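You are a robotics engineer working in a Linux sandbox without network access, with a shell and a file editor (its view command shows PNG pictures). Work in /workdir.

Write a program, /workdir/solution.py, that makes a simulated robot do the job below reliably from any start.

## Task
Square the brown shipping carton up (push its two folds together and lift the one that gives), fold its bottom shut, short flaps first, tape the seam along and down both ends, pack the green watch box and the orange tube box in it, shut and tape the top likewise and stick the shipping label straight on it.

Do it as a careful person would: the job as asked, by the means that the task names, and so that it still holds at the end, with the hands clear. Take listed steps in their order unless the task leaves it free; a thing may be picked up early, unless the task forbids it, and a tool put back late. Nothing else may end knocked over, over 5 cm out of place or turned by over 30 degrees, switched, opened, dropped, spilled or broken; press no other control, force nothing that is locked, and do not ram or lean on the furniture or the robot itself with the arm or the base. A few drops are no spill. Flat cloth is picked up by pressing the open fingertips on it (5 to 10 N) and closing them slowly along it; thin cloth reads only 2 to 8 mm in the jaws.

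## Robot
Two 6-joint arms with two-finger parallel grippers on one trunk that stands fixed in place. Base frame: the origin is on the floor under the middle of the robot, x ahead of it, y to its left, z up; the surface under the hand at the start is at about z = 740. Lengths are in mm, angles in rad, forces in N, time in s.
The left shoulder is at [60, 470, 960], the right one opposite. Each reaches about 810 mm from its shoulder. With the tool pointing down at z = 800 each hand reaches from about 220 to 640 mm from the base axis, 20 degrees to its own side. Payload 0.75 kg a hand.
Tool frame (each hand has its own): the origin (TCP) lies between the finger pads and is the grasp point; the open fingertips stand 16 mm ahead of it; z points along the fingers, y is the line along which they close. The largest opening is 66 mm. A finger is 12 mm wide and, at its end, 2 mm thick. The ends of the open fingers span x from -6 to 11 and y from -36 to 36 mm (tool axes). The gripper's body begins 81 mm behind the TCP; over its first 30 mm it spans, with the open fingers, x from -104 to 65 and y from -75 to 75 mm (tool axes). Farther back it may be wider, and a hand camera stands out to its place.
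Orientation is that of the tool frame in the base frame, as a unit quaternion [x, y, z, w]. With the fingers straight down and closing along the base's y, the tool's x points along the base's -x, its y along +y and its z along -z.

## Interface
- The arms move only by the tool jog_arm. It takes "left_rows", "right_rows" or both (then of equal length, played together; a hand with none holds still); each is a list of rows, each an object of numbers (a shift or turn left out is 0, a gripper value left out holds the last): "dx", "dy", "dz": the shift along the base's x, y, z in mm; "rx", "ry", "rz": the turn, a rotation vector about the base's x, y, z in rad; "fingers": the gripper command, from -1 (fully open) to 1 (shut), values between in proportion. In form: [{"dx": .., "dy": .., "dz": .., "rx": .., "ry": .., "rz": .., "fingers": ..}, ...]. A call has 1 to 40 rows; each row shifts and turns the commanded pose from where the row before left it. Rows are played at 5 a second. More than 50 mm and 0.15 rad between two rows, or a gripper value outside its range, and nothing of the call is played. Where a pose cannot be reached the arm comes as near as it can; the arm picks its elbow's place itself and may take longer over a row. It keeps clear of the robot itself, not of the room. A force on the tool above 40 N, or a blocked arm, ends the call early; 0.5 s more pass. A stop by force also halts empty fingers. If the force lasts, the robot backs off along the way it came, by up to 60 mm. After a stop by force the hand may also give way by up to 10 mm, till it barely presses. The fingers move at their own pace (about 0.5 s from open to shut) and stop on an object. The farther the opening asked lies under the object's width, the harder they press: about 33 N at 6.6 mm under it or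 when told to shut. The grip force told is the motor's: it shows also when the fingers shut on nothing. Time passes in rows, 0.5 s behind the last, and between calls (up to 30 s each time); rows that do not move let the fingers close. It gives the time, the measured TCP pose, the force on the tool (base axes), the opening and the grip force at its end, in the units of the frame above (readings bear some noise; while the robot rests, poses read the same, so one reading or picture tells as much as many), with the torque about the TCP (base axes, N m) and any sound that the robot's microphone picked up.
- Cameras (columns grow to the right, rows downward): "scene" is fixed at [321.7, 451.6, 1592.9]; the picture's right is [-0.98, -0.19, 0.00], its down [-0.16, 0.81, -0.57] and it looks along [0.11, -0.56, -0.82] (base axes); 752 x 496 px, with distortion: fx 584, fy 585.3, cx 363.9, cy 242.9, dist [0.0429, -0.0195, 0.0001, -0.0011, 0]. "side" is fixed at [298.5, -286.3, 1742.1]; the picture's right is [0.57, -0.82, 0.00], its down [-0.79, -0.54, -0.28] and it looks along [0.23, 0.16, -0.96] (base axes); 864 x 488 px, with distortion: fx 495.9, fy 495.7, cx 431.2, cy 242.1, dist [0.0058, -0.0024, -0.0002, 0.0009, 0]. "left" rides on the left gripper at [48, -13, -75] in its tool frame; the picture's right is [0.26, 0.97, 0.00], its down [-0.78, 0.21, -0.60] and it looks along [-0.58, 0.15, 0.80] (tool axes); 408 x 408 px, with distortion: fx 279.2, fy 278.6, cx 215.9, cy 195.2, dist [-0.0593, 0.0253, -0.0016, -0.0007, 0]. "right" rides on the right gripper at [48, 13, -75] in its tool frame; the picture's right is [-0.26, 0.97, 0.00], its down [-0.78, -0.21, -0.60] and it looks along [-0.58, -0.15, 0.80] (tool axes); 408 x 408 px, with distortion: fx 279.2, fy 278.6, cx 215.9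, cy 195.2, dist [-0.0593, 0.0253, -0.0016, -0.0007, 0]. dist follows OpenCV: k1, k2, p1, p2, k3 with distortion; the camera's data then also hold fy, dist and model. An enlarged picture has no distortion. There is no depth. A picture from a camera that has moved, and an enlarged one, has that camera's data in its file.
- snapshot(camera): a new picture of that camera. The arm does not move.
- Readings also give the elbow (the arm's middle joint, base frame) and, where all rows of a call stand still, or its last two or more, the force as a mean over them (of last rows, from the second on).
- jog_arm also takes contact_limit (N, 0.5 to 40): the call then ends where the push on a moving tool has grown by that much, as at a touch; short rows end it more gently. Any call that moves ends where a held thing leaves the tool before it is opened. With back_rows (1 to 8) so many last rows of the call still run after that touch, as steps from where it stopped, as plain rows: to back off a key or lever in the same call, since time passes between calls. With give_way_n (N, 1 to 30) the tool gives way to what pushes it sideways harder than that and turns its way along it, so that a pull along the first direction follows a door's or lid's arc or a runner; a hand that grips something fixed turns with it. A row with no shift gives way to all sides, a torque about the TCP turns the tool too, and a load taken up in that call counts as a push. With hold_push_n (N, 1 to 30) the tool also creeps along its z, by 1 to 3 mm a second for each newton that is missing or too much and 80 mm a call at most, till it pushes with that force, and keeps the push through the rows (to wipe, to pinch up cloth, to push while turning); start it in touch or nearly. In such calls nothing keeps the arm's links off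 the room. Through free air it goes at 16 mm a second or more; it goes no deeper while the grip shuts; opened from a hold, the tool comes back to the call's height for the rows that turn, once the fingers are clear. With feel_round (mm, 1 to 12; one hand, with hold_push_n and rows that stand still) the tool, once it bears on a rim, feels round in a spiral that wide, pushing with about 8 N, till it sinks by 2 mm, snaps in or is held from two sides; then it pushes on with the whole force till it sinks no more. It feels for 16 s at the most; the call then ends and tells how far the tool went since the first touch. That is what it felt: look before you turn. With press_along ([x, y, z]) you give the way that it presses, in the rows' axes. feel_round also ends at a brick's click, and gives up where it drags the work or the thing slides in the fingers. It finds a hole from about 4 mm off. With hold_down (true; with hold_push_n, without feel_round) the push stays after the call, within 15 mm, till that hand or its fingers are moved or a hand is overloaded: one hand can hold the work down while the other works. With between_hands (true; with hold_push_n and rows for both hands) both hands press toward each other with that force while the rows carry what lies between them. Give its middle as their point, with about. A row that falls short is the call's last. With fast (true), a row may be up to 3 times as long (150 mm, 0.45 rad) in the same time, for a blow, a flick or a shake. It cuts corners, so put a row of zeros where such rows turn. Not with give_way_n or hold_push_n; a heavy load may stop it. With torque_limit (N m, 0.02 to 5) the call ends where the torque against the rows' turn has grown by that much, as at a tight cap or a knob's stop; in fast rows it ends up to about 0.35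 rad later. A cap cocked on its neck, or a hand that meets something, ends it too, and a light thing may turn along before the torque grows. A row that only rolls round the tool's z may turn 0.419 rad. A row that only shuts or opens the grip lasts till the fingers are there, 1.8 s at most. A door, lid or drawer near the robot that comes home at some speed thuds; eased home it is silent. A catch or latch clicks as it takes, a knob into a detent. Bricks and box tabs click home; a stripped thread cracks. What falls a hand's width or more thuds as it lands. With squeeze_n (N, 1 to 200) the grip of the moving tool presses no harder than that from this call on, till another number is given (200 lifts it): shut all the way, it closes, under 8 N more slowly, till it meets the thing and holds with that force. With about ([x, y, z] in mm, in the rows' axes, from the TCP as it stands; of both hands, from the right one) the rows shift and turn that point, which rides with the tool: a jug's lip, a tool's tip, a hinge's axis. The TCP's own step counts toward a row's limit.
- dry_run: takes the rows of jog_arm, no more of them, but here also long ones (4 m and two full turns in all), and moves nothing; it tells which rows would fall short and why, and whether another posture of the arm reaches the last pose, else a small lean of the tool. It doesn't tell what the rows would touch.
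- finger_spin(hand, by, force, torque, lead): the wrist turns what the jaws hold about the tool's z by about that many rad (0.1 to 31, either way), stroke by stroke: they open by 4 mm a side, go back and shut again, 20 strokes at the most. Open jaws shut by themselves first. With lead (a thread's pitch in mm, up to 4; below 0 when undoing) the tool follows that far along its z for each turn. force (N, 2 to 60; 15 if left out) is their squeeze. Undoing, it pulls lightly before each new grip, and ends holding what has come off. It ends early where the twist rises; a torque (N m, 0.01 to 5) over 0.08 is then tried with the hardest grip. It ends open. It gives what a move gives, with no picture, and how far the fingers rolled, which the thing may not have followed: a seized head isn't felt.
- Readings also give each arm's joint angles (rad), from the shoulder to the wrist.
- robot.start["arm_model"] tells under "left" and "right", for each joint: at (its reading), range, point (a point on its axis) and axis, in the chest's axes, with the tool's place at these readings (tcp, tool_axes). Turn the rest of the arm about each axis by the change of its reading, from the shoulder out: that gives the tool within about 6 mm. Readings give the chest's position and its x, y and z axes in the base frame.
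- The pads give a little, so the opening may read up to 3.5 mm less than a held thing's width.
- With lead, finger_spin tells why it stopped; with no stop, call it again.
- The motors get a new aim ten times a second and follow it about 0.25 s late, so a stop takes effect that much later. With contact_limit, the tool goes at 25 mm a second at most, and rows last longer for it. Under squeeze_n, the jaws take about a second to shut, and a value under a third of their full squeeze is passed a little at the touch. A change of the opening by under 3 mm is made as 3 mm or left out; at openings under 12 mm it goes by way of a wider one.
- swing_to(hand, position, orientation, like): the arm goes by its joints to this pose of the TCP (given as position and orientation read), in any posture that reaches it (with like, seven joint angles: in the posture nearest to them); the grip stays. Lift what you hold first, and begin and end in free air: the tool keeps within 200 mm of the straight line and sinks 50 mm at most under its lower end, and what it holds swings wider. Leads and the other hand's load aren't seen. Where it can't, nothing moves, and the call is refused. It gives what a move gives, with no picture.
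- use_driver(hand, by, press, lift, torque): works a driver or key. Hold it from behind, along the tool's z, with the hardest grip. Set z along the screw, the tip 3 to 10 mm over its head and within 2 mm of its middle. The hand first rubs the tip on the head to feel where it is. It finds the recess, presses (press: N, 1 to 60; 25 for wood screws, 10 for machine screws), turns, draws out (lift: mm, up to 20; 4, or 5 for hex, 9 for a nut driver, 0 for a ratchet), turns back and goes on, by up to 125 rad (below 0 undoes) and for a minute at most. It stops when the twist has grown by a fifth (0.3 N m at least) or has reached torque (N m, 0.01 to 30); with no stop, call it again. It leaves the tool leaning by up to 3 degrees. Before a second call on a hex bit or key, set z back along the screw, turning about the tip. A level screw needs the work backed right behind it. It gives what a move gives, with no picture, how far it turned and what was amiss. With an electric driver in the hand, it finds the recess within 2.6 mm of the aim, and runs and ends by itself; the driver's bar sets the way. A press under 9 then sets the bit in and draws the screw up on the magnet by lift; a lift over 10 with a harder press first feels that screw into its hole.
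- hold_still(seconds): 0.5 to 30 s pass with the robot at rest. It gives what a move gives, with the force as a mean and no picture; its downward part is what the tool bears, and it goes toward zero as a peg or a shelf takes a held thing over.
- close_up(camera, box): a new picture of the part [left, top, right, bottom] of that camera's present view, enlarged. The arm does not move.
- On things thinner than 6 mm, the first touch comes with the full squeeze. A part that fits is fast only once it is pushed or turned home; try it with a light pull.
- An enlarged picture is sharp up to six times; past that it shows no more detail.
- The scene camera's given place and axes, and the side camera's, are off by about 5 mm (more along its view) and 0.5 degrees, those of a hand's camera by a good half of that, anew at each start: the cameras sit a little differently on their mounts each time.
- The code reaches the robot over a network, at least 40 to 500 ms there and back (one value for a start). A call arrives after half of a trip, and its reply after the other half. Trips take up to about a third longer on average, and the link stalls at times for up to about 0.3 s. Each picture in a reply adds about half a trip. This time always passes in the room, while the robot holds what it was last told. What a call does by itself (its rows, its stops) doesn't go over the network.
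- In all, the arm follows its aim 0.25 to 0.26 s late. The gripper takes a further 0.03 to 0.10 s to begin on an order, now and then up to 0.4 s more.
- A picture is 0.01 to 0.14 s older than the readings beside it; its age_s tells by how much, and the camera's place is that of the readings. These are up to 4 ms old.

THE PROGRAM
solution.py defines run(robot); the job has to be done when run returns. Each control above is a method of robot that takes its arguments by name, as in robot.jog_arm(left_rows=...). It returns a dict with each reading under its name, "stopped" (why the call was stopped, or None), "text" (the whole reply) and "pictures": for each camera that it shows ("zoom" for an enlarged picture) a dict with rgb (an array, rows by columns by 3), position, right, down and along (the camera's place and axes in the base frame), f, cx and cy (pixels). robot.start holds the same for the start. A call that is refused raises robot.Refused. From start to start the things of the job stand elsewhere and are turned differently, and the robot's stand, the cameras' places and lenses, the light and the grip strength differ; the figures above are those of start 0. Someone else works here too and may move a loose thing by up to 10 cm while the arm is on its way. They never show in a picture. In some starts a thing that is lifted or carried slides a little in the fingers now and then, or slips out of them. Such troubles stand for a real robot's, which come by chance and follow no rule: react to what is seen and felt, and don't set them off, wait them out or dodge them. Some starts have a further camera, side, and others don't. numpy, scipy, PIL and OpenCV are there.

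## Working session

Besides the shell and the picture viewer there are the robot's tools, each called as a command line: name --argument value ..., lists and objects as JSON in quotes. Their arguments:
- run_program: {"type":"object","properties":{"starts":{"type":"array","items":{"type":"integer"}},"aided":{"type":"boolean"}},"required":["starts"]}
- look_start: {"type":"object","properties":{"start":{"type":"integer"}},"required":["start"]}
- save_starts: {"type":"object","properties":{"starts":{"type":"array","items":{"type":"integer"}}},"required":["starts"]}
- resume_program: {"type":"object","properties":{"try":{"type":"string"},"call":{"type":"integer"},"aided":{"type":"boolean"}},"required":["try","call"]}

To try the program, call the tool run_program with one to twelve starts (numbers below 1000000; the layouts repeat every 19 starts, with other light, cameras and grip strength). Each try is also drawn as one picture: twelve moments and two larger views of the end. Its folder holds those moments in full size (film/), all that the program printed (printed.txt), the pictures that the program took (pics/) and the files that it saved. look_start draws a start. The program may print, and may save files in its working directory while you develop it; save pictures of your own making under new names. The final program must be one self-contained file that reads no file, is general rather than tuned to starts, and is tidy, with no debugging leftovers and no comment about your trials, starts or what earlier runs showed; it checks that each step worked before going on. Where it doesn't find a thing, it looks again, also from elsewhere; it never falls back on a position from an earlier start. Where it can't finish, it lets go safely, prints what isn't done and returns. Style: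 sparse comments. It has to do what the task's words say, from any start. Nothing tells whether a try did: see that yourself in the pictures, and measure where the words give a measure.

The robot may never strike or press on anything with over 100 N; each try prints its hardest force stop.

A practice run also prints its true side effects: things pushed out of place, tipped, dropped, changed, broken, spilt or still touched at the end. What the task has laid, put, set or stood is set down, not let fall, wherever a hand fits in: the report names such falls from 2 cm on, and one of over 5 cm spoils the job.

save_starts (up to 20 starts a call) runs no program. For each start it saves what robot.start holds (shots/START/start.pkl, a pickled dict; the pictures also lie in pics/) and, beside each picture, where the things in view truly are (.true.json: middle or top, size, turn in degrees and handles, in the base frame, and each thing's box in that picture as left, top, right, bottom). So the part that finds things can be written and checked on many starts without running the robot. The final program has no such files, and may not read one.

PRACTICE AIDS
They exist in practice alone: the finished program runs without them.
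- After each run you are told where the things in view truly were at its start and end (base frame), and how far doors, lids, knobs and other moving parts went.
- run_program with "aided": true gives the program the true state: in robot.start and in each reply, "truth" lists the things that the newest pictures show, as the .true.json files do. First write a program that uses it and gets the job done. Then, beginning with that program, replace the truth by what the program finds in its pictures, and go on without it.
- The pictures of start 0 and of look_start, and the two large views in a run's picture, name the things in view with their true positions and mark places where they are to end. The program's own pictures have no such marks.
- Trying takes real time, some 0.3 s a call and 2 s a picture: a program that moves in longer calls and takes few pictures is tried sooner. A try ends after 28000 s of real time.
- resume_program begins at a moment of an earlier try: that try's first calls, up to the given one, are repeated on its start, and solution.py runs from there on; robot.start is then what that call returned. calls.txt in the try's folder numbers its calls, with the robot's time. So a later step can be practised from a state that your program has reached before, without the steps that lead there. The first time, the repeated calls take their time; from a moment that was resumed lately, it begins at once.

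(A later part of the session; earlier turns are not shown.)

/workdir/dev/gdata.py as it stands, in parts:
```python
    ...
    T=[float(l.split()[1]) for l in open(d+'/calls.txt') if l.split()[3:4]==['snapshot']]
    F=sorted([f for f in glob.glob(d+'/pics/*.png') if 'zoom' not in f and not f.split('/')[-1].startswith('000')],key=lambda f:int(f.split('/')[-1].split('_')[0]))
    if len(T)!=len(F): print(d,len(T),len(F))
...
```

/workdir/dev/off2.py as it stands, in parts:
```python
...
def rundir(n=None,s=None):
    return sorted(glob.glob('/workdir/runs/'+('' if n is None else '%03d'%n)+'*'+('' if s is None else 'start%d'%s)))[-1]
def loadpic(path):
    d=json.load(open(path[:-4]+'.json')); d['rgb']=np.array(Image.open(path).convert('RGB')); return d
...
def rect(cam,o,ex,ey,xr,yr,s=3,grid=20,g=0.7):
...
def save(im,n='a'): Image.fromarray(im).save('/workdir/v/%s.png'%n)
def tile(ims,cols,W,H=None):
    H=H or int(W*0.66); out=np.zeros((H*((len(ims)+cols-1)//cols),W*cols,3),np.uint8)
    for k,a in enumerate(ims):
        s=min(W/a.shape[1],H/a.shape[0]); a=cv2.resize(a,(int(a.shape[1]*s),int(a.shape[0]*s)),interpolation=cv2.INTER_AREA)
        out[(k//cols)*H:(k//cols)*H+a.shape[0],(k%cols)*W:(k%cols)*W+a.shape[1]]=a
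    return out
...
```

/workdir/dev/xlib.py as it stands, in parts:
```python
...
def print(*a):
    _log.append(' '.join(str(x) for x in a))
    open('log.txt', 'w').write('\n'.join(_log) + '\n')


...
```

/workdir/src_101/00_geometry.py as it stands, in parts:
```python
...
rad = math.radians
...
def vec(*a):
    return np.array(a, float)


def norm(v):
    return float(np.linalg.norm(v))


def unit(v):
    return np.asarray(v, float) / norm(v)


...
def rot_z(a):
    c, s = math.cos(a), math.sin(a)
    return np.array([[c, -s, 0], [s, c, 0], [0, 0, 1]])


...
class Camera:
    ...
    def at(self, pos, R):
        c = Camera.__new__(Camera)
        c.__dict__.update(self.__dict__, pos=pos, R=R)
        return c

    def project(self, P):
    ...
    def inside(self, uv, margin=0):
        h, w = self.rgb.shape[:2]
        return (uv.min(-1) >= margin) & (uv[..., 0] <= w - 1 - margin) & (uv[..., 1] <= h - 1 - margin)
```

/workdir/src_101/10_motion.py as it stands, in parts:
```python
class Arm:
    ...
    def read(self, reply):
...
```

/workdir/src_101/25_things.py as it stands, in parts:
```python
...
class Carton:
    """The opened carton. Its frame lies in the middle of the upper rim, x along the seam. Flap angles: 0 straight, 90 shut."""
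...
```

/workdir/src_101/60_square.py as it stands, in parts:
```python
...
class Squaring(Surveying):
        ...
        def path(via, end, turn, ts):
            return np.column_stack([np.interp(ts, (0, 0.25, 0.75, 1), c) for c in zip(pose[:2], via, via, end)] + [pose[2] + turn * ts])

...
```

run_program --starts '[130,131,132,133,134,135,136,137,138,139]'

```text
start 130: the program ran to its end; ended at 1112 s after 767 calls; force stops 0; side effects: none; picture: runs/101_start130/film.png
truly, at the start (base frame, mm): brown shipping carton middle [376.0, -72.0, 742.0], turned -76.0 degrees; green watch box middle [322.0, 195.0, 770.0], turned 47.0 degrees; brown shipping carton inside top [330.0, -84.0, 818.0], turned -76.0 degrees; orange tube box middle [447.0, 209.0, 768.0], turned 47.0 degrees; shipping label middle [577.0, 234.0, 815.0], turned -104.0 degrees; brown shipping carton left bottom flap middle [284.0, -65.0, 748.0], turned to 0.0 degrees (shut 90.0, open 0.0); brown shipping carton front bottom flap middle [288.0, -95.0, 742.0], turned to 0.0 degrees (shut 90.0, open 0.0); brown shipping carton left wall middle [369.0, -43.0, 748.0], turned to 2.0 degrees (shut 90.0, open 0.0); order board middle [361.0, 232.0, 744.0], turned -90.0 degrees; brown shipping carton back bottom flap middle [325.0, -240.0, 751.0], turned to 0.0 degrees (shut 90.0, open 0.0); brown shipping carton left top flap middle [453.0, -21.0, 748.0], turned to 0.0 degrees (shut 90.0, open 0.0); brown shipping carton back wall middle [414.0, -218.0, 751.0], turned to 178.0 degrees (shut 90.0, open 0.0); brown shipping carton front top flap middle [465.0, -50.0, 742.0], turned to 0.0 degrees (shut 90.0, open 0.0); brown shipping carton right bottom flap middle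 [336.0, -269.0, 744.0], turned to -0.0 degrees (shut 90.0, open 0.0); brown shipping carton right wall middle [421.0, -247.0, 744.0], turned to 2.0 degrees (shut 90.0, open 0.0); brown shipping carton back top flap middle [502.0, -195.0, 751.0], turned to 0.0 degrees (shut 90.0, open 0.0)
truly, at the end (base frame, mm): brown shipping carton middle [359.0, -22.0, 795.0], turned 2.0 degrees; green watch box middle [366.0, -119.0, 766.0], turned 92.0 degrees; brown shipping carton inside top [362.0, -99.0, 748.0], turned 2.0 degrees; orange tube box middle [366.0, -102.0, 806.0], turned -88.0 degrees; shipping label middle [358.0, -63.0, 850.0], turned -87.0 degrees; brown shipping carton back top flap middle [365.0, -137.0, 848.0], turned to 90.3 degrees (shut 90.0, open 0.0); brown shipping carton left top flap middle [294.0, -101.0, 843.0], turned to 91.3 degrees (shut 90.0, open 0.0); brown shipping carton back wall middle [366.0, -176.0, 795.0], turned to 90.5 degrees (shut 90.0, open 0.0); order board middle [361.0, 232.0, 744.0], turned -90.0 degrees; brown shipping carton front top flap middle [361.0, -60.0, 848.0], turned to 90.4 degrees (shut 90.0, open 0.0); brown shipping carton left wall middle [256.0, -103.0, 795.0], turned to 89.5 degrees (shut 90.0, open 0.0); brown shipping carton right top flap middle [431.0, -96.0, 843.0], turned to 91.9 degrees (shut 90.0, open 0.0); red tape gun middle [440.0, -417.0, 769.0], turned 7.0 degrees; brown shipping carton back bottom flap middle [365.0, -137.0, 742.0], turned to 90.0 degrees (shut 90.0, open 0.0); brown shipping carton left bottom flap middle [294.0, -101.0, 745.0], turned to 89.7 degrees (shut 90.0, open 0.0); brown shipping carton right wall middle [469.0, -95.0, 795.0], turned to 89.5 degrees (shut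 90.0, open 0.0)
truly, parts that move: brown shipping carton left bottom flap turns from 90 (shut) to 0 (open) degrees: 0 at the start, 0 to 168.9 on the way, 89.7 at the end; brown shipping carton front bottom flap turns from 90 (shut) to 0 (open) degrees: 0 at the start, -4.7 to 90.5 on the way, 90 at the end; brown shipping carton left wall turns from 90 (shut) to 0 (open) degrees: 2 at the start, 2 to 135 on the way, 89.5 at the end; brown shipping carton back bottom flap turns from 90 (shut) to 0 (open) degrees: 0 at the start, -91.8 to 90.6 on the way, 90 at the end; brown shipping carton left top flap turns from 90 (shut) to 0 (open) degrees: 0 at the start, 0 to 165.3 on the way, 91.3 at the end; brown shipping carton back wall turns from 90 (shut) to 0 (open) degrees: 178 at the start, 45 to 178 on the way, 90.5 at the end; brown shipping carton front top flap turns from 90 (shut) to 0 (open) degrees: 0 at the start, -67.8 to 90.5 on the way, 90.4 at the end; brown shipping carton right bottom flap turns from 90 (shut) to 0 (open) degrees: -0 at the start, -0 to 166.6 on the way, 89.7 at the end
The carton is packed, taped and labelled.

start 131: the program ran to its end; ended at 1481 s after 854 calls; force stops 0; side effects: none; picture: runs/101_start131/film.png
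truly, at the start (base frame, mm): green watch box middle [343.0, 135.0, 770.0], turned -46.0 degrees; brown shipping carton inside top [401.0, -158.0, 818.0], turned -72.0 degrees; orange tube box middle [496.0, 104.0, 768.0], turned -124.0 degrees; shipping label middle [601.0, 123.0, 815.0], turned -88.0 degrees; brown shipping carton front bottom flap middle [359.0, -172.0, 742.0], turned to 0.0 degrees (shut 90.0, open 0.0); brown shipping carton back bottom flap middle [405.0, -315.0, 751.0], turned to 0.0 degrees (shut 90.0, open 0.0); brown shipping carton left bottom flap middle [353.0, -142.0, 748.0], turned to 0.0 degrees (shut 90.0, open 0.0); brown shipping carton back wall middle [492.0, -286.0, 751.0], turned to 178.0 degrees (shut 90.0, open 0.0); brown shipping carton left wall middle [436.0, -115.0, 748.0], turned to 2.0 degrees (shut 90.0, open 0.0); brown shipping carton left top flap middle [519.0, -88.0, 748.0], turned to 0.0 degrees (shut 90.0, open 0.0); brown shipping carton front top flap middle [532.0, -115.0, 742.0], turned to 0.0 degrees (shut 90.0, open 0.0); brown shipping carton back top flap middle [579.0, -258.0, 751.0], turned to 0.0 degrees (shut 90.0, open 0.0); red tape gun middle [474.0, -511.0, 769.0], turned 11.0 degrees
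truly, at the end (base frame, mm): brown shipping carton middle [398.0, -20.0, 795.0], turned 0.0 degrees; green watch box middle [398.0, -112.0, 764.0], turned -90.0 degrees; brown shipping carton inside top [398.0, -97.0, 748.0], turned 0.0 degrees; orange tube box middle [399.0, -104.0, 804.0], turned 91.0 degrees; shipping label middle [395.0, -64.0, 851.0], turned -91.0 degrees; red tape gun middle [479.0, -508.0, 769.0], turned 11.0 degrees; order board middle [420.0, 170.0, 744.0], turned -90.0 degrees
truly, parts that move: brown shipping carton front bottom flap turns from 90 (shut) to 0 (open) degrees: 0 at the start, -4.3 to 90.3 on the way, 90 at the end; brown shipping carton back bottom flap turns from 90 (shut) to 0 (open) degrees: 0 at the start, -84.4 to 90.8 on the way, 90 at the end; brown shipping carton left bottom flap turns from 90 (shut) to 0 (open) degrees: 0 at the start, 0 to 168.3 on the way, 89.7 at the end; brown shipping carton back wall turns from 90 (shut) to 0 (open) degrees: 178 at the start, 45 to 178 on the way, 90.4 at the end; brown shipping carton left wall turns from 90 (shut) to 0 (open) degrees: 2 at the start, 2 to 135 on the way, 89.6 at the end; brown shipping carton left top flap turns from 90 (shut) to 0 (open) degrees: 0 at the start, 0 to 166.3 on the way, 90 at the end; brown shipping carton front top flap turns from 90 (shut) to 0 (open) degrees: 0 at the start, -68.4 to 90.3 on the way, 90.3 at the end; brown shipping carton back top flap turns from 90 (shut) to 0 (open) degrees: 0 at the start, -74.1 to 90.3 on the way, 90.1 at the end
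The carton is packed, taped and labelled.

start 132: the program ran to its end; ended at 1229 s after 737 calls; force stops 0; side effects: none; picture: runs/101_start132/film.png
truly, at the start (base frame, mm): brown shipping carton middle [457.0, -143.0, 742.0], turned -82.0 degrees; green watch box middle [334.0, 257.0, 770.0], turned 177.0 degrees; brown shipping carton inside top [410.0, -150.0, 818.0], turned -82.0 degrees; orange tube box middle [292.0, 169.0, 768.0], turned 179.0 degrees; shipping label middle [570.0, 149.0, 815.0], turned -103.0 degrees; brown shipping carton left bottom flap middle [366.0, -126.0, 748.0], turned to 0.0 degrees (shut 90.0, open 0.0); brown shipping carton front bottom flap middle [367.0, -156.0, 742.0], turned to 0.0 degrees (shut 90.0, open 0.0); brown shipping carton left wall middle [453.0, -113.0, 748.0], turned to 2.0 degrees (shut 90.0, open 0.0); brown shipping carton back bottom flap middle [389.0, -305.0, 751.0], turned to 0.0 degrees (shut 90.0, open 0.0); order board middle [370.0, 181.0, 744.0], turned -96.0 degrees; brown shipping carton back wall middle [479.0, -291.0, 751.0], turned to 178.0 degrees (shut 90.0, open 0.0); brown shipping carton left top flap middle [539.0, -100.0, 748.0], turned to 0.0 degrees (shut 90.0, open 0.0); brown shipping carton front top flap middle [547.0, -130.0, 742.0], turned to 0.0 degrees (shut 90.0, open 0.0); brown shipping carton back top flap middle [569.0, -278.0, 751.0], turned to 0.0 degrees (shut 90.0, open 0.0); label feeder middle [595.0, 143.0, 777.0], turned -103.0 degrees
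truly, at the end (base frame, mm): brown shipping carton middle [363.0, -23.0, 795.0], turned 0.0 degrees; green watch box middle [366.0, -119.0, 764.0], turned 91.0 degrees; brown shipping carton inside top [363.0, -100.0, 748.0], turned 0.0 degrees; orange tube box middle [364.0, -109.0, 804.0], turned 91.0 degrees; shipping label middle [363.0, -61.0, 850.0], turned -90.0 degrees; brown shipping carton back top flap middle [365.0, -139.0, 848.0], turned to 90.3 degrees (shut 90.0, open 0.0); brown shipping carton back wall middle [365.0, -177.0, 795.0], turned to 90.5 degrees (shut 90.0, open 0.0); brown shipping carton left top flap middle [295.0, -100.0, 843.0], turned to 92.4 degrees (shut 90.0, open 0.0); red tape gun middle [461.0, -513.0, 769.0], turned 8.0 degrees; brown shipping carton right top flap middle [433.0, -100.0, 843.0], turned to 92.1 degrees (shut 90.0, open 0.0); brown shipping carton front top flap middle [363.0, -61.0, 848.0], turned to 90.5 degrees (shut 90.0, open 0.0); brown shipping carton left wall middle [257.0, -101.0, 795.0], turned to 89.5 degrees (shut 90.0, open 0.0); order board middle [370.0, 181.0, 744.0], turned -96.0 degrees; brown shipping carton back bottom flap middle [365.0, -139.0, 742.0], turned to 90.0 degrees (shut 90.0, open 0.0); brown shipping carton right wall middle [471.0, -99.0, 795.0], turned to 89.5 degrees (shut 90.0, open 0.0); brown shipping carton left bottom flap middle [295.0, -100.0, 745.0], turned to 89.7 degrees (shut 90.0, open 0.0)
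truly, parts that move: brown shipping carton left bottom flap turns from 90 (shut) to 0 (open) degrees: 0 at the start, 0 to 164.4 on the way, 89.7 at the end; brown shipping carton front bottom flap turns from 90 (shut) to 0 (open) degrees: 0 at the start, -4.9 to 90 on the way, 90 at the end; brown shipping carton left wall turns from 90 (shut) to 0 (open) degrees: 2 at the start, 2 to 135 on the way, 89.5 at the end; brown shipping carton back bottom flap turns from 90 (shut) to 0 (open) degrees: 0 at the start, -92.7 to 90.5 on the way, 90 at the end; brown shipping carton back wall turns from 90 (shut) to 0 (open) degrees: 178 at the start, 45 to 178 on the way, 90.5 at the end; brown shipping carton left top flap turns from 90 (shut) to 0 (open) degrees: 0 at the start, 0 to 165.4 on the way, 92.4 at the end; brown shipping carton front top flap turns from 90 (shut) to 0 (open) degrees: 0 at the start, -69.4 to 90.5 on the way, 90.5 at the end; brown shipping carton back top flap turns from 90 (shut) to 0 (open) degrees: 0 at the start, -74.1 to 90.5 on the way, 90.3 at the end
The carton is packed, taped and labelled.

start 133: the program ran to its end; ended at 1108 s after 775 calls; force stops 0; side effects: none; picture: runs/101_start133/film.png
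truly, at the start (base frame, mm): brown shipping carton middle [430.0, -148.0, 742.0], turned -90.0 degrees; green watch box middle [455.0, 100.0, 770.0], turned -77.0 degrees; brown shipping carton inside top [383.0, -148.0, 818.0], turned -90.0 degrees; orange tube box middle [483.0, 223.0, 768.0], turned 162.0 degrees; shipping label middle [604.0, 140.0, 815.0], turned -90.0 degrees; brown shipping carton left bottom flap middle [343.0, -118.0, 748.0], turned to 0.0 degrees (shut 90.0, open 0.0); brown shipping carton front bottom flap middle [339.0, -148.0, 742.0], turned to 0.0 degrees (shut 90.0, open 0.0); brown shipping carton back bottom flap middle [340.0, -298.0, 751.0], turned to 0.0 degrees (shut 90.0, open 0.0); brown shipping carton left wall middle [430.0, -118.0, 748.0], turned to 2.0 degrees (shut 90.0, open 0.0); order board middle [420.0, 170.0, 744.0], turned -90.0 degrees; brown shipping carton right bottom flap middle [344.0, -328.0, 744.0], turned to -0.0 degrees (shut 90.0, open 0.0); brown shipping carton back wall middle [431.0, -298.0, 751.0], turned to 178.0 degrees (shut 90.0, open 0.0); brown shipping carton right wall middle [431.0, -328.0, 744.0], turned to 2.0 degrees (shut 90.0, open 0.0); brown shipping carton left top flap middle [517.0, -117.0, 748.0], turned to 0.0 degrees (shut 90.0, open 0.0); brown shipping carton front top flap middle [522.0, -147.0, 742.0], turned to 0.0 degrees (shut 90.0, open 0.0); brown shipping carton back top flap middle [523.0, -297.0, 751.0], turned to 0.0 degrees (shut 90.0, open 0.0)
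truly, at the end (base frame, mm): brown shipping carton middle [395.0, -27.0, 795.0], turned 2.0 degrees; green watch box middle [400.0, -123.0, 764.0], turned -88.0 degrees; brown shipping carton inside top [398.0, -104.0, 748.0], turned 2.0 degrees; orange tube box middle [398.0, -114.0, 804.0], turned 92.0 degrees; shipping label middle [394.0, -67.0, 850.0], turned -88.0 degrees; brown shipping carton left top flap middle [329.0, -107.0, 844.0], turned to 89.9 degrees (shut 90.0, open 0.0); brown shipping carton back top flap middle [399.0, -142.0, 848.0], turned to 90.2 degrees (shut 90.0, open 0.0); brown shipping carton back wall middle [401.0, -181.0, 795.0], turned to 90.0 degrees (shut 90.0, open 0.0); brown shipping carton left wall middle [291.0, -108.0, 795.0], turned to 90.0 degrees (shut 90.0, open 0.0); brown shipping carton front top flap middle [396.0, -65.0, 848.0], turned to 90.2 degrees (shut 90.0, open 0.0); brown shipping carton right top flap middle [466.0, -101.0, 844.0], turned to 89.9 degrees (shut 90.0, open 0.0); order board middle [420.0, 170.0, 744.0], turned -90.0 degrees; brown shipping carton left bottom flap middle [329.0, -107.0, 745.0], turned to 89.7 degrees (shut 90.0, open 0.0); brown shipping carton back bottom flap middle [399.0, -142.0, 742.0], turned to 90.0 degrees (shut 90.0, open 0.0)
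truly, parts that move: brown shipping carton left bottom flap turns from 90 (shut) to 0 (open) degrees: 0 at the start, 0 to 168.2 on the way, 89.7 at the end; brown shipping carton front bottom flap turns from 90 (shut) to 0 (open) degrees: 0 at the start, -5.4 to 90 on the way, 90 at the end; brown shipping carton back bottom flap turns from 90 (shut) to 0 (open) degrees: 0 at the start, -88.8 to 90.5 on the way, 90 at the end; brown shipping carton left wall turns from 90 (shut) to 0 (open) degrees: 2 at the start, 2 to 135 on the way, 90 at the end; brown shipping carton right bottom flap turns from 90 (shut) to 0 (open) degrees: -0 at the start, -0 to 166.7 on the way, 89.7 at the end; brown shipping carton back wall turns from 90 (shut) to 0 (open) degrees: 178 at the start, 45 to 178 on the way, 90 at the end; brown shipping carton right wall turns from 90 (shut) to 0 (open) degrees: 2 at the start, 2 to 135 on the way, 90 at the end; brown shipping carton left top flap turns from 90 (shut) to 0 (open) degrees: 0 at the start, 0 to 165.9 on the way, 89.9 at the end
The carton is packed, taped and labelled.

start 134: the program ran to its end; ended at 1043 s after 723 calls; force stops 0; side effects: none; picture: runs/101_start134/film.png
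truly, at the start (base frame, mm): brown shipping carton middle [387.0, -117.0, 742.0], turned -115.0 degrees; green watch box middle [409.0, 146.0, 770.0], turned 73.0 degrees; brown shipping carton inside top [344.0, -98.0, 818.0], turned -115.0 degrees; orange tube box middle [402.0, 275.0, 768.0], turned 111.0 degrees; shipping label middle [526.0, 94.0, 815.0], turned -68.0 degrees; brown shipping carton left bottom flap middle [320.0, -53.0, 748.0], turned to 0.0 degrees (shut 90.0, open 0.0); brown shipping carton front bottom flap middle [304.0, -79.0, 742.0], turned to 0.0 degrees (shut 90.0, open 0.0); brown shipping carton left wall middle [400.0, -90.0, 748.0], turned to 2.0 degrees (shut 90.0, open 0.0); brown shipping carton back bottom flap middle [241.0, -215.0, 751.0], turned to 0.0 degrees (shut 90.0, open 0.0); brown shipping carton back wall middle [324.0, -253.0, 751.0], turned to 178.0 degrees (shut 90.0, open 0.0); order board middle [319.0, 205.0, 744.0], turned -93.0 degrees; brown shipping carton left top flap middle [479.0, -127.0, 748.0], turned to 0.0 degrees (shut 90.0, open 0.0); brown shipping carton front top flap middle [470.0, -156.0, 742.0], turned to 0.0 degrees (shut 90.0, open 0.0); brown shipping carton back top flap middle [407.0, -292.0, 751.0], turned to 0.0 degrees (shut 90.0, open 0.0); label feeder middle [550.0, 104.0, 777.0], turned -68.0 degrees
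truly, at the end (base frame, mm): brown shipping carton middle [372.0, -21.0, 795.0], turned -1.0 degrees; green watch box middle [375.0, -114.0, 768.0], turned 105.0 degrees; brown shipping carton inside top [371.0, -98.0, 748.0], turned -1.0 degrees; orange tube box middle [372.0, -107.0, 808.0], turned 89.0 degrees; shipping label middle [371.0, -59.0, 850.0], turned -89.0 degrees; brown shipping carton back top flap middle [377.0, -137.0, 848.0], turned to 90.2 degrees (shut 90.0, open 0.0); brown shipping carton back wall middle [376.0, -175.0, 795.0], turned to 92.4 degrees (shut 90.0, open 0.0); red tape gun middle [388.0, -526.0, 769.0], turned -1.0 degrees; brown shipping carton left top flap middle [306.0, -96.0, 844.0], turned to 90.9 degrees (shut 90.0, open 0.0); order board middle [319.0, 205.0, 744.0], turned -93.0 degrees; brown shipping carton right top flap middle [443.0, -101.0, 844.0], turned to 90.4 degrees (shut 90.0, open 0.0); brown shipping carton front top flap middle [372.0, -60.0, 848.0], turned to 90.4 degrees (shut 90.0, open 0.0); brown shipping carton left wall middle [267.0, -97.0, 795.0], turned to 87.6 degrees (shut 90.0, open 0.0); brown shipping carton back bottom flap middle [377.0, -137.0, 742.0], turned to 90.0 degrees (shut 90.0, open 0.0); brown shipping carton right wall middle [481.0, -100.0, 795.0], turned to 87.6 degrees (shut 90.0, open 0.0); brown shipping carton left bottom flap middle [306.0, -96.0, 745.0], turned to 89.7 degrees (shut 90.0, open 0.0)
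truly, parts that move: brown shipping carton left bottom flap turns from 90 (shut) to 0 (open) degrees: 0 at the start, 0 to 166.5 on the way, 89.7 at the end; brown shipping carton front bottom flap turns from 90 (shut) to 0 (open) degrees: 0 at the start, -5.4 to 90.4 on the way, 90 at the end; brown shipping carton left wall turns from 90 (shut) to 0 (open) degrees: 2 at the start, 2 to 135 on the way, 87.6 at the end; brown shipping carton back bottom flap turns from 90 (shut) to 0 (open) degrees: 0 at the start, -89.5 to 90.4 on the way, 90 at the end; brown shipping carton back wall turns from 90 (shut) to 0 (open) degrees: 178 at the start, 45 to 178 on the way, 92.4 at the end; brown shipping carton left top flap turns from 90 (shut) to 0 (open) degrees: 0 at the start, 0 to 167.7 on the way, 90.9 at the end; brown shipping carton front top flap turns from 90 (shut) to 0 (open) degrees: 0 at the start, -69.1 to 90.4 on the way, 90.4 at the end; brown shipping carton back top flap turns from 90 (shut) to 0 (open) degrees: 0 at the start, -73.5 to 90.4 on the way, 90.2 at the end
The carton is packed, taped and labelled.

start 135: the program ran to its end; ended at 1155 s after 794 calls; force stops 0; side effects: none; picture: runs/101_start135/film.png
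truly, at the start (base frame, mm): brown shipping carton middle [452.0, -154.0, 742.0], turned -93.0 degrees; green watch box middle [367.0, 266.0, 770.0], turned 20.0 degrees; brown shipping carton inside top [405.0, -151.0, 818.0], turned -93.0 degrees; orange tube box middle [503.0, 209.0, 768.0], turned -124.0 degrees; shipping label middle [614.0, 163.0, 815.0], turned -96.0 degrees; order board middle [409.0, 217.0, 744.0], turned -99.0 degrees; label feeder middle [640.0, 161.0, 777.0], turned -96.0 degrees; brown shipping carton left bottom flap middle [366.0, -118.0, 748.0], turned to 0.0 degrees (shut 90.0, open 0.0); brown shipping carton front bottom flap middle [361.0, -148.0, 742.0], turned to 0.0 degrees (shut 90.0, open 0.0); brown shipping carton left wall middle [454.0, -124.0, 748.0], turned to 2.0 degrees (shut 90.0, open 0.0); brown shipping carton back bottom flap middle [352.0, -298.0, 751.0], turned to 0.0 degrees (shut 90.0, open 0.0); brown shipping carton left top flap middle [541.0, -129.0, 748.0], turned to 0.0 degrees (shut 90.0, open 0.0); brown shipping carton back wall middle [443.0, -303.0, 751.0], turned to 178.0 degrees (shut 90.0, open 0.0); brown shipping carton front top flap middle [543.0, -159.0, 742.0], turned to 0.0 degrees (shut 90.0, open 0.0)
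truly, at the end (base frame, mm): brown shipping carton middle [400.0, -20.0, 795.0], turned 0.0 degrees; green watch box middle [401.0, -111.0, 768.0], turned 104.0 degrees; brown shipping carton inside top [399.0, -97.0, 748.0], turned 0.0 degrees; orange tube box middle [402.0, -101.0, 808.0], turned 90.0 degrees; shipping label middle [397.0, -59.0, 850.0], turned -90.0 degrees; order board middle [409.0, 217.0, 744.0], turned -99.0 degrees; red tape gun middle [493.0, -483.0, 769.0], turned 0.0 degrees
truly, parts that move: brown shipping carton left bottom flap turns from 90 (shut) to 0 (open) degrees: 0 at the start, 0 to 166 on the way, 89.7 at the end; brown shipping carton front bottom flap turns from 90 (shut) to 0 (open) degrees: 0 at the start, -5.5 to 90.3 on the way, 90 at the end; brown shipping carton left wall turns from 90 (shut) to 0 (open) degrees: 2 at the start, 2 to 135 on the way, 89.7 at the end; brown shipping carton back bottom flap turns from 90 (shut) to 0 (open) degrees: 0 at the start, -84.2 to 90.3 on the way, 90 at the end; brown shipping carton left top flap turns from 90 (shut) to 0 (open) degrees: 0 at the start, 0 to 172 on the way, 93.5 at the end; brown shipping carton back wall turns from 90 (shut) to 0 (open) degrees: 178 at the start, 45 to 178 on the way, 90.3 at the end; brown shipping carton front top flap turns from 90 (shut) to 0 (open) degrees: 0 at the start, -68.2 to 90.6 on the way, 90.5 at the end; brown shipping carton back top flap turns from 90 (shut) to 0 (open) degrees: 0 at the start, -72.5 to 90.6 on the way, 90.4 at the end
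The carton is packed, taped and labelled.

start 136: the program ran to its end; ended at 1313 s after 813 calls; force stops 0; side effects: none; picture: runs/101_start136/film.png
truly, at the start (base frame, mm): brown shipping carton middle [448.0, -181.0, 742.0], turned -62.0 degrees; green watch box middle [355.0, 156.0, 770.0], turned 29.0 degrees; brown shipping carton inside top [406.0, -203.0, 818.0], turned -62.0 degrees; orange tube box middle [484.0, 79.0, 768.0], turned -121.0 degrees; shipping label middle [621.0, 72.0, 815.0], turned -90.0 degrees; order board middle [425.0, 120.0, 744.0], turned -106.0 degrees; brown shipping carton left bottom flap middle [357.0, -195.0, 748.0], turned to 0.0 degrees (shut 90.0, open 0.0); brown shipping carton front bottom flap middle [367.0, -223.0, 742.0], turned to 0.0 degrees (shut 90.0, open 0.0); brown shipping carton left wall middle [434.0, -154.0, 748.0], turned to 2.0 degrees (shut 90.0, open 0.0); brown shipping carton left top flap middle [511.0, -113.0, 748.0], turned to 0.0 degrees (shut 90.0, open 0.0); label feeder middle [647.0, 72.0, 777.0], turned -90.0 degrees; brown shipping carton front top flap middle [529.0, -138.0, 742.0], turned to 0.0 degrees (shut 90.0, open 0.0); brown shipping carton back bottom flap middle [437.0, -356.0, 751.0], turned to 0.0 degrees (shut 90.0, open 0.0); brown shipping carton back wall middle [518.0, -313.0, 751.0], turned to 178.0 degrees (shut 90.0, open 0.0); brown shipping carton right bottom flap middle [455.0, -381.0, 744.0], turned to -0.0 degrees (shut 90.0, open 0.0); brown shipping carton right wall middle [532.0, -340.0, 744.0], turned to 2.0 degrees (shut 90.0, open 0.0)
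truly, at the end (base frame, mm): brown shipping carton middle [392.0, -3.0, 795.0], turned 1.0 degrees; green watch box middle [396.0, -95.0, 764.0], turned 91.0 degrees; brown shipping carton inside top [393.0, -80.0, 748.0], turned 1.0 degrees; orange tube box middle [396.0, -86.0, 804.0], turned 91.0 degrees; shipping label middle [391.0, -40.0, 850.0], turned -90.0 degrees; brown shipping carton back top flap middle [395.0, -118.0, 848.0], turned to 90.3 degrees (shut 90.0, open 0.0); brown shipping carton back wall middle [396.0, -157.0, 795.0], turned to 90.7 degrees (shut 90.0, open 0.0); brown shipping carton left top flap middle [325.0, -80.0, 844.0], turned to 90.0 degrees (shut 90.0, open 0.0); brown shipping carton left wall middle [287.0, -81.0, 795.0], turned to 89.3 degrees (shut 90.0, open 0.0); brown shipping carton right top flap middle [463.0, -79.0, 843.0], turned to 91.0 degrees (shut 90.0, open 0.0); red tape gun middle [488.0, -579.0, 769.0], turned 11.0 degrees; brown shipping carton front top flap middle [393.0, -41.0, 848.0], turned to 89.4 degrees (shut 90.0, open 0.0); brown shipping carton back bottom flap middle [395.0, -118.0, 742.0], turned to 90.0 degrees (shut 90.0, open 0.0); order board middle [425.0, 120.0, 744.0], turned -106.0 degrees
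truly, parts that move: brown shipping carton left bottom flap turns from 90 (shut) to 0 (open) degrees: 0 at the start, 0 to 166.3 on the way, 89.7 at the end; brown shipping carton front bottom flap turns from 90 (shut) to 0 (open) degrees: 0 at the start, -4 to 90 on the way, 90 at the end; brown shipping carton left wall turns from 90 (shut) to 0 (open) degrees: 2 at the start, 2 to 135 on the way, 89.3 at the end; brown shipping carton left top flap turns from 90 (shut) to 0 (open) degrees: 0 at the start, 0 to 165.9 on the way, 90 at the end; brown shipping carton front top flap turns from 90 (shut) to 0 (open) degrees: 0 at the start, -67.2 to 89.4 on the way, 89.4 at the end; brown shipping carton back bottom flap turns from 90 (shut) to 0 (open) degrees: 0 at the start, -94 to 90.5 on the way, 90 at the end; brown shipping carton back wall turns from 90 (shut) to 0 (open) degrees: 178 at the start, 45 to 178 on the way, 90.7 at the end; brown shipping carton right bottom flap turns from 90 (shut) to 0 (open) degrees: -0 at the start, -0.1 to 166.8 on the way, 89.7 at the end
The carton is packed, taped and labelled.

start 137: the program ran to its end; ended at 1307 s after 860 calls; force stops 0; side effects: none; picture: runs/101_start137/film.png
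truly, at the start (base frame, mm): brown shipping carton middle [382.0, -276.0, 742.0], turned -83.0 degrees; green watch box middle [401.0, -6.0, 770.0], turned -123.0 degrees; brown shipping carton inside top [335.0, -282.0, 818.0], turned -83.0 degrees; orange tube box middle [261.0, 107.0, 764.0], turned 10.0 degrees; shipping label middle [517.0, -24.0, 815.0], turned -107.0 degrees; brown shipping carton back top flap middle [490.0, -415.0, 751.0], turned to 0.0 degrees (shut 90.0, open 0.0); brown shipping carton back wall middle [399.0, -425.0, 751.0], turned to 178.0 degrees (shut 90.0, open 0.0); brown shipping carton right wall middle [403.0, -455.0, 744.0], turned to 2.0 degrees (shut 90.0, open 0.0); order board middle [336.0, 26.0, 744.0], turned -78.0 degrees; brown shipping carton front top flap middle [473.0, -266.0, 742.0], turned to 0.0 degrees (shut 90.0, open 0.0); brown shipping carton back bottom flap middle [309.0, -436.0, 751.0], turned to 0.0 degrees (shut 90.0, open 0.0); brown shipping carton left top flap middle [465.0, -236.0, 748.0], turned to 0.0 degrees (shut 90.0, open 0.0); brown shipping carton left wall middle [379.0, -246.0, 748.0], turned to 2.0 degrees (shut 90.0, open 0.0); brown shipping carton right bottom flap middle [316.0, -465.0, 744.0], turned to -0.0 degrees (shut 90.0, open 0.0); brown shipping carton front bottom flap middle [291.0, -287.0, 742.0], turned to 0.0 degrees (shut 90.0, open 0.0); brown shipping carton left bottom flap middle [292.0, -257.0, 748.0], turned to 0.0 degrees (shut 90.0, open 0.0)
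truly, at the end (base frame, mm): brown shipping carton middle [363.0, -109.0, 795.0], turned -1.0 degrees; green watch box middle [363.0, -169.0, 768.0], turned -105.0 degrees; brown shipping carton inside top [362.0, -185.0, 748.0], turned -1.0 degrees; orange tube box middle [362.0, -177.0, 808.0], turned 87.0 degrees; shipping label middle [364.0, -146.0, 850.0], turned -90.0 degrees; red tape gun middle [395.0, -650.0, 769.0], turned 10.0 degrees
truly, parts that move: brown shipping carton back top flap turns from 90 (shut) to 0 (open) degrees: 0 at the start, -73.8 to 90.4 on the way, 90.2 at the end; brown shipping carton back wall turns from 90 (shut) to 0 (open) degrees: 178 at the start, 45 to 178 on the way, 91.4 at the end; brown shipping carton right wall turns from 90 (shut) to 0 (open) degrees: 2 at the start, 2 to 135 on the way, 88.6 at the end; brown shipping carton front top flap turns from 90 (shut) to 0 (open) degrees: 0 at the start, -65.6 to 90.4 on the way, 90.4 at the end; brown shipping carton back bottom flap turns from 90 (shut) to 0 (open) degrees: 0 at the start, -75.5 to 90.4 on the way, 90 at the end; brown shipping carton left top flap turns from 90 (shut) to 0 (open) degrees: 0 at the start, 0 to 166.2 on the way, 90.5 at the end; brown shipping carton left wall turns from 90 (shut) to 0 (open) degrees: 2 at the start, 2 to 135 on the way, 88.6 at the end; brown shipping carton right bottom flap turns from 90 (shut) to 0 (open) degrees: -0 at the start, -0 to 165.5 on the way, 89.7 at the end
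The carton is packed, taped and labelled.

start 138: the program ran to its end; ended at 1236 s after 757 calls; force stops 0; side effects: none; picture: runs/101_start138/film.png
truly, at the start (base frame, mm): brown shipping carton middle [378.0, -127.0, 742.0], turned -83.0 degrees; green watch box middle [333.0, 130.0, 768.0], turned -163.0 degrees; brown shipping carton inside top [331.0, -133.0, 818.0], turned -83.0 degrees; orange tube box middle [468.0, 262.0, 768.0], turned -81.0 degrees; shipping label middle [575.0, 116.0, 815.0], turned -83.0 degrees; order board middle [396.0, 208.0, 744.0], turned -105.0 degrees; brown shipping carton left wall middle [374.0, -97.0, 748.0], turned to 2.0 degrees (shut 90.0, open 0.0); brown shipping carton left bottom flap middle [287.0, -108.0, 748.0], turned to 0.0 degrees (shut 90.0, open 0.0); brown shipping carton front bottom flap middle [287.0, -138.0, 742.0], turned to 0.0 degrees (shut 90.0, open 0.0); brown shipping carton left top flap middle [461.0, -87.0, 748.0], turned to 0.0 degrees (shut 90.0, open 0.0); label feeder middle [601.0, 119.0, 777.0], turned -83.0 degrees; brown shipping carton front top flap middle [468.0, -117.0, 742.0], turned to 0.0 degrees (shut 90.0, open 0.0); brown shipping carton back wall middle [395.0, -276.0, 751.0], turned to 178.0 degrees (shut 90.0, open 0.0); brown shipping carton back bottom flap middle [304.0, -287.0, 751.0], turned to 0.0 degrees (shut 90.0, open 0.0); brown shipping carton right wall middle [399.0, -306.0, 744.0], turned to 2.0 degrees (shut 90.0, open 0.0); brown shipping carton back top flap middle [486.0, -266.0, 751.0], turned to 0.0 degrees (shut 90.0, open 0.0)
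truly, at the end (base frame, mm): brown shipping carton middle [370.0, -22.0, 795.0], turned 0.0 degrees; green watch box middle [368.0, -116.0, 764.0], turned -91.0 degrees; brown shipping carton inside top [370.0, -99.0, 748.0], turned 0.0 degrees; orange tube box middle [369.0, -111.0, 804.0], turned 90.0 degrees; shipping label middle [368.0, -60.0, 850.0], turned -91.0 degrees; brown shipping carton back top flap middle [370.0, -138.0, 848.0], turned to 90.3 degrees (shut 90.0, open 0.0); brown shipping carton left top flap middle [301.0, -99.0, 843.0], turned to 92.2 degrees (shut 90.0, open 0.0); brown shipping carton back wall middle [370.0, -176.0, 795.0], turned to 90.5 degrees (shut 90.0, open 0.0); brown shipping carton front top flap middle [370.0, -60.0, 848.0], turned to 90.5 degrees (shut 90.0, open 0.0); brown shipping carton left wall middle [263.0, -99.0, 795.0], turned to 89.5 degrees (shut 90.0, open 0.0); brown shipping carton right top flap middle [439.0, -100.0, 843.0], turned to 92.0 degrees (shut 90.0, open 0.0); order board middle [396.0, 208.0, 744.0], turned -105.0 degrees; brown shipping carton back bottom flap middle [370.0, -138.0, 742.0], turned to 90.0 degrees (shut 90.0, open 0.0); brown shipping carton left bottom flap middle [301.0, -99.0, 745.0], turned to 89.7 degrees (shut 90.0, open 0.0); brown shipping carton right wall middle [477.0, -100.0, 795.0], turned to 89.6 degrees (shut 90.0, open 0.0); red tape gun middle [424.0, -495.0, 769.0], turned 12.0 degrees
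truly, parts that move: brown shipping carton left wall turns from 90 (shut) to 0 (open) degrees: 2 at the start, 2 to 135 on the way, 89.5 at the end; brown shipping carton left bottom flap turns from 90 (shut) to 0 (open) degrees: 0 at the start, 0 to 166.6 on the way, 89.7 at the end; brown shipping carton front bottom flap turns from 90 (shut) to 0 (open) degrees: 0 at the start, -4.5 to 90.5 on the way, 90 at the end; brown shipping carton left top flap turns from 90 (shut) to 0 (open) degrees: 0 at the start, 0 to 164.4 on the way, 92.2 at the end; brown shipping carton front top flap turns from 90 (shut) to 0 (open) degrees: 0 at the start, -68.3 to 90.5 on the way, 90.5 at the end; brown shipping carton back wall turns from 90 (shut) to 0 (open) degrees: 178 at the start, 45 to 178 on the way, 90.5 at the end; brown shipping carton back bottom flap turns from 90 (shut) to 0 (open) degrees: 0 at the start, -90.3 to 90.6 on the way, 90 at the end; brown shipping carton right wall turns from 90 (shut) to 0 (open) degrees: 2 at the start, 2 to 135 on the way, 89.6 at the end
The carton is packed, taped and labelled.

start 139: the program ran to its end; ended at 1297 s after 811 calls; force stops 0; side effects: none; picture: runs/101_start139/film.png
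truly, at the start (base frame, mm): brown shipping carton middle [486.0, -38.0, 742.0], turned -92.0 degrees; green watch box middle [337.0, 223.0, 770.0], turned -167.0 degrees; brown shipping carton inside top [439.0, -36.0, 818.0], turned -92.0 degrees; orange tube box middle [499.0, 169.0, 768.0], turned 73.0 degrees; shipping label middle [604.0, 190.0, 815.0], turned -90.0 degrees; brown shipping carton front bottom flap middle [394.0, -34.0, 742.0], turned to 0.0 degrees (shut 90.0, open 0.0); brown shipping carton left bottom flap middle [399.0, -4.0, 748.0], turned to 0.0 degrees (shut 90.0, open 0.0); brown shipping carton back bottom flap middle [389.0, -184.0, 751.0], turned to 0.0 degrees (shut 90.0, open 0.0); brown shipping carton right bottom flap middle [392.0, -214.0, 744.0], turned to -0.0 degrees (shut 90.0, open 0.0); brown shipping carton left wall middle [487.0, -8.0, 748.0], turned to 2.0 degrees (shut 90.0, open 0.0); brown shipping carton back wall middle [480.0, -187.0, 751.0], turned to 178.0 degrees (shut 90.0, open 0.0); order board middle [420.0, 220.0, 744.0], turned -90.0 degrees; brown shipping carton right wall middle [479.0, -218.0, 744.0], turned to 2.0 degrees (shut 90.0, open 0.0); brown shipping carton left top flap middle [574.0, -11.0, 748.0], turned to 0.0 degrees (shut 90.0, open 0.0); brown shipping carton front top flap middle [577.0, -41.0, 742.0], turned to 0.0 degrees (shut 90.0, open 0.0); brown shipping carton back top flap middle [571.0, -191.0, 751.0], turned to 0.0 degrees (shut 90.0, open 0.0)
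truly, at the end (base frame, mm): brown shipping carton middle [388.0, -19.0, 795.0], turned 1.0 degrees; green watch box middle [389.0, -111.0, 766.0], turned 92.0 degrees; brown shipping carton inside top [389.0, -96.0, 748.0], turned 1.0 degrees; orange tube box middle [394.0, -109.0, 806.0], turned -87.0 degrees; shipping label middle [387.0, -57.0, 850.0], turned -90.0 degrees; brown shipping carton back top flap middle [394.0, -135.0, 848.0], turned to 90.1 degrees (shut 90.0, open 0.0); brown shipping carton left top flap middle [323.0, -96.0, 844.0], turned to 90.0 degrees (shut 90.0, open 0.0); brown shipping carton back wall middle [395.0, -173.0, 795.0], turned to 91.8 degrees (shut 90.0, open 0.0); brown shipping carton left wall middle [285.0, -97.0, 795.0], turned to 88.2 degrees (shut 90.0, open 0.0); brown shipping carton front top flap middle [389.0, -57.0, 848.0], turned to 90.3 degrees (shut 90.0, open 0.0); order board middle [420.0, 220.0, 744.0], turned -90.0 degrees; brown shipping carton right top flap middle [460.0, -96.0, 844.0], turned to 90.1 degrees (shut 90.0, open 0.0); brown shipping carton left bottom flap middle [323.0, -96.0, 745.0], turned to 89.7 degrees (shut 90.0, open 0.0); brown shipping carton back bottom flap middle [394.0, -135.0, 742.0], turned to 90.0 degrees (shut 90.0, open 0.0)
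truly, parts that move: brown shipping carton front bottom flap turns from 90 (shut) to 0 (open) degrees: 0 at the start, -5.1 to 90.4 on the way, 90 at the end; brown shipping carton left bottom flap turns from 90 (shut) to 0 (open) degrees: 0 at the start, 0 to 167.1 on the way, 89.7 at the end; brown shipping carton back bottom flap turns from 90 (shut) to 0 (open) degrees: 0 at the start, -88.7 to 90.4 on the way, 90 at the end; brown shipping carton right bottom flap turns from 90 (shut) to 0 (open) degrees: -0 at the start, -0 to 168.9 on the way, 89.7 at the end; brown shipping carton left wall turns from 90 (shut) to 0 (open) degrees: 2 at the start, 2 to 135 on the way, 88.2 at the end; brown shipping carton back wall turns from 90 (shut) to 0 (open) degrees: 178 at the start, 45 to 178 on the way, 91.8 at the end; brown shipping carton right wall turns from 90 (shut) to 0 (open) degrees: 2 at the start, 2 to 135 on the way, 88.2 at the end; brown shipping carton left top flap turns from 90 (shut) to 0 (open) degrees: 0 at the start, 0 to 166.5 on the way, 90 at the end
The carton is packed, taped and labelled.
```

```bash
cd /workdir; cmp solution.py clean_101.py && echo same; for s in $(seq 130 139); do echo "## $s: $(cat runs/101_start$s/printed.txt | tr '\n' '|')"; done; ls runs/101_start130 runs/101_start130/film; cat dev/legs.py
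```

```text
same
## 130: The carton is packed, taped and labelled.|
## 131: The carton is packed, taped and labelled.|
## 132: The carton is packed, taped and labelled.|
## 133: The carton is packed, taped and labelled.|
## 134: The carton is packed, taped and labelled.|
## 135: The carton is packed, taped and labelled.|
## 136: The carton is packed, taped and labelled.|
## 137: The carton is packed, taped and labelled.|
## 138: The carton is packed, taped and labelled.|
## 139: The carton is packed, taped and labelled.|
runs/101_start130:
calls.txt
film
film.png
pics
printed.txt
solution.py

runs/101_start130/film:
00_0s.png
01_41s.png
02_78s.png
03_120s.png
04_175s.png
05_246s.png
06_390s.png
07_546s.png
08_710s.png
09_830s.png
10_976s.png
11_1112s.png
exec(open('/workdir/dev/off2.py').read())
import glob
ims=[]
for r in sorted(glob.glob('/workdir/runs/%s*'%sys.argv[1])):
    best=None
    for f in sorted(glob.glob(r+'/d*_carton.pkl')):
        d=pickle.load(open(f,'rb')); t=d['true']
        if t and d['arm'] and t['p'][2]<870:
            box=Carton(**t); P=box.at(-108.5,0,-53)
            for i,v in enumerate(d['views']):
                w=unit(v['cam']['pos']-P)@-box.R[:,0]/norm(v['cam']['pos']-P)**0.3
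                if best is None or w>best[0]: best=w,f,i,box
    if best:
        w,f,i,box=best; v=undump(f)['views'][i]
        im=rect(v.cam,box.at(-108.5,0,0),-box.R[:,1],Z,(-80,80),(-115,10),s=2,grid=0)
        cv2.putText(im,r.split('start')[1],(5,20),0,0.7,(255,255,0),2); ims.append(im)
save(tile(ims,4,320,250))
```

View /workdir/runs/101_start130/film.png

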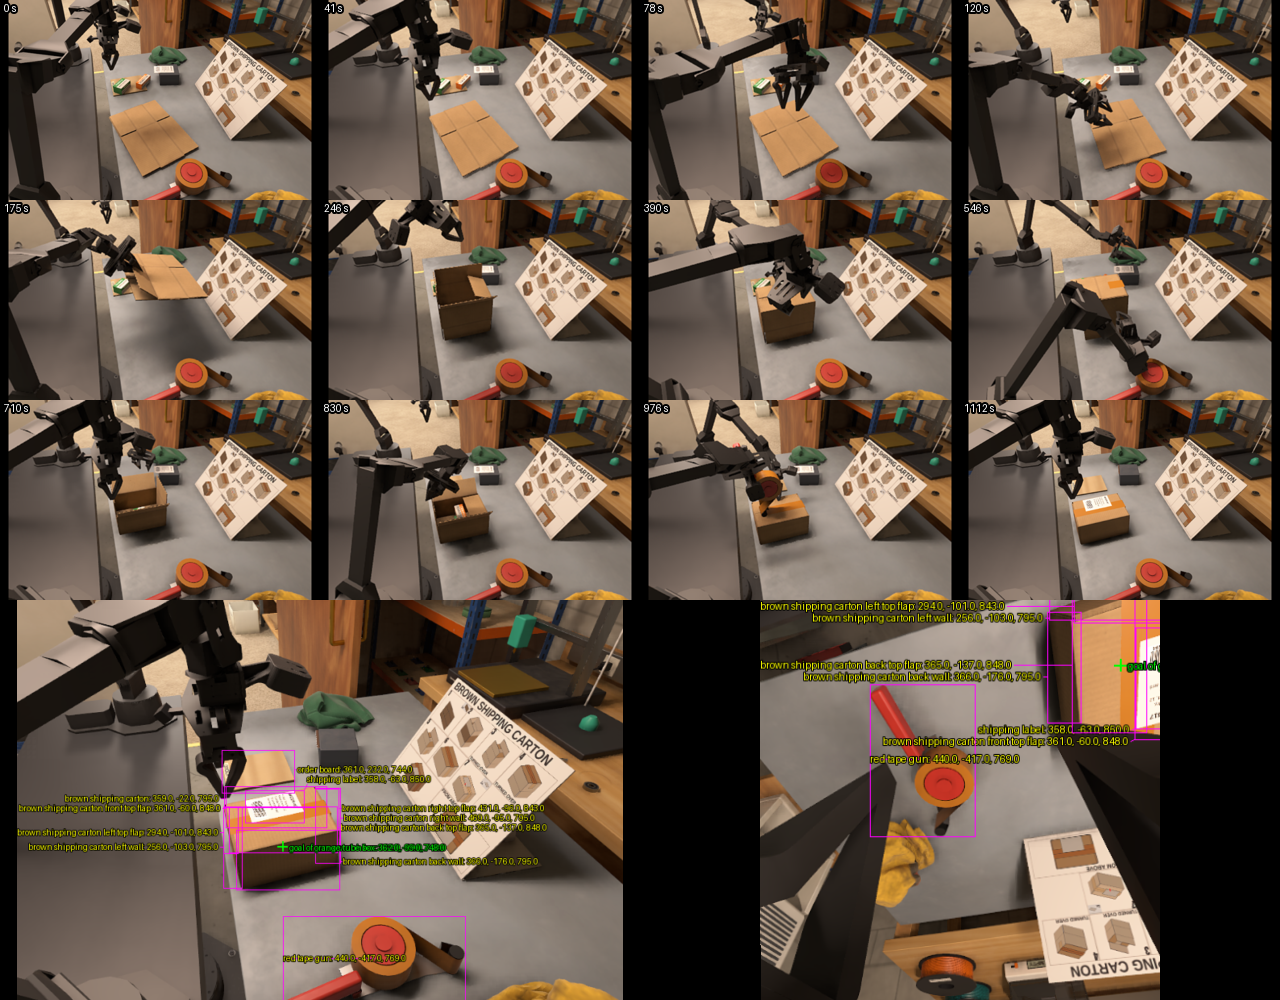

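```bash
cd /workdir; cat > dev/endcheck.py <<'P'
exec(open('/workdir/dev/off2.py').read())
# true end poses (inside top x, y, yaw) from the run's report
END={130:(362,-99,2),131:(398,-97,0),132:(363,-100,0),133:(398,-104,2),134:(371,-98,-1),135:(399,-97,0),136:(393,-80,1),137:(362,-185,-1),138:(370,-99,0),139:(389,-96,1)}
tops,near,far=[],[],[]
for s,(x,y,a) in END.items():
    r=rundir(101,s); fs=sorted(glob.glob(r+'/pics/*.png'),key=lambda f:int(os.path.basename(f).split('_')[0]))
    box=Carton(vec(x,y,848),rot_z(rad(a))); cams=[(f,Camera(loadpic(f))) for f in fs[-14:]]
    print(s,[os.path.basename(f)[:-4] for f,_ in cams])
    def best(P,n,pool):
        c=[(unit(cam.pos-P)@n*(cam.K[0,0]/norm(cam.pos-P))**0.2,i) for i,(f,cam) in enumerate(pool) if cam.inside(cam.project(P),20) and (P-cam.pos)@cam.R[:,2]>0]
        return pool[max(c)[1]][1],max(c)[0]
    cam,w=best(box.at(0,0,0),Z,cams[-3:]); im=rect(cam,box.at(0,0,2),box.R[:,0],box.R[:,1],(-125,125),(-90,90),s=1.3,grid=0); cv2.putText(im,str(s),(5,20),0,0.6,(255,255,0),2); tops.append(im)
    for sg,L in ((-1,near),(1,far)):
        cam,w=best(box.at(sg*108.5,0,-40),sg*box.R[:,0],cams); im=rect(cam,box.at(sg*108.5,0,0),sg*box.R[:,1],Z,(-80,80),(-112,10),s=2,grid=0)
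        cv2.putText(im,'%d %s %.2f'%(s,'near' if sg<0 else 'far',w),(5,235),0,0.6,(255,255,0),2); L.append(im)
save(tile(tops,5,325,234),'a'); save(tile(near+far,5,320,244),'b')
P
python3 dev/endcheck.py
```

```text
130 ['768_zoom', '769_zoom', '770_right', '772_zoom', '773_zoom', '775_zoom', '776_zoom', '777_left', '787_zoom', '788_zoom', '789_right', '818_zoom', '819_zoom', '820_right']
131 ['866_zoom', '867_zoom', '868_right', '870_zoom', '871_zoom', '873_zoom', '874_zoom', '875_left', '886_zoom', '887_zoom', '888_right', '912_zoom', '913_zoom', '914_right']
132 ['730_right', '745_zoom', '746_zoom', '747_right', '750_zoom', '751_zoom', '753_zoom', '754_zoom', '755_left', '764_zoom', '765_right', '791_zoom', '792_zoom', '793_right']
133 ['777_zoom', '778_right', '781_zoom', '782_zoom', '783_left', '785_zoom', '786_zoom', '787_left', '797_zoom', '798_zoom', '799_right', '828_zoom', '829_zoom', '830_right']
134 ['728_zoom', '729_zoom', '730_right', '732_zoom', '733_zoom', '735_zoom', '736_zoom', '737_left', '745_zoom', '746_zoom', '747_right', '774_zoom', '775_zoom', '776_right']
135 ['800_zoom', '801_right', '804_zoom', '805_zoom', '806_left', '808_zoom', '809_zoom', '810_left', '819_zoom', '820_zoom', '821_right', '846_zoom', '847_zoom', '848_right']
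136 ['818_zoom', '819_zoom', '820_right', '822_zoom', '823_zoom', '827_zoom', '828_zoom', '829_left', '838_zoom', '839_zoom', '840_right', '867_zoom', '868_zoom', '869_right']
137 ['863_zoom', '864_zoom', '865_right', '867_zoom', '868_zoom', '870_zoom', '871_zoom', '872_left', '883_zoom', '884_zoom', '885_right', '914_zoom', '915_zoom', '916_right']
138 ['761_zoom', '762_right', '765_zoom', '766_zoom', '767_left', '770_zoom', '771_zoom', '772_left', '781_zoom', '782_zoom', '783_right', '810_zoom', '811_zoom', '812_right']
139 ['818_zoom', '819_right', '822_zoom', '823_zoom', '824_left', '827_zoom', '828_zoom', '829_left', '838_zoom', '839_zoom', '840_right', '864_zoom', '865_zoom', '866_right']
```

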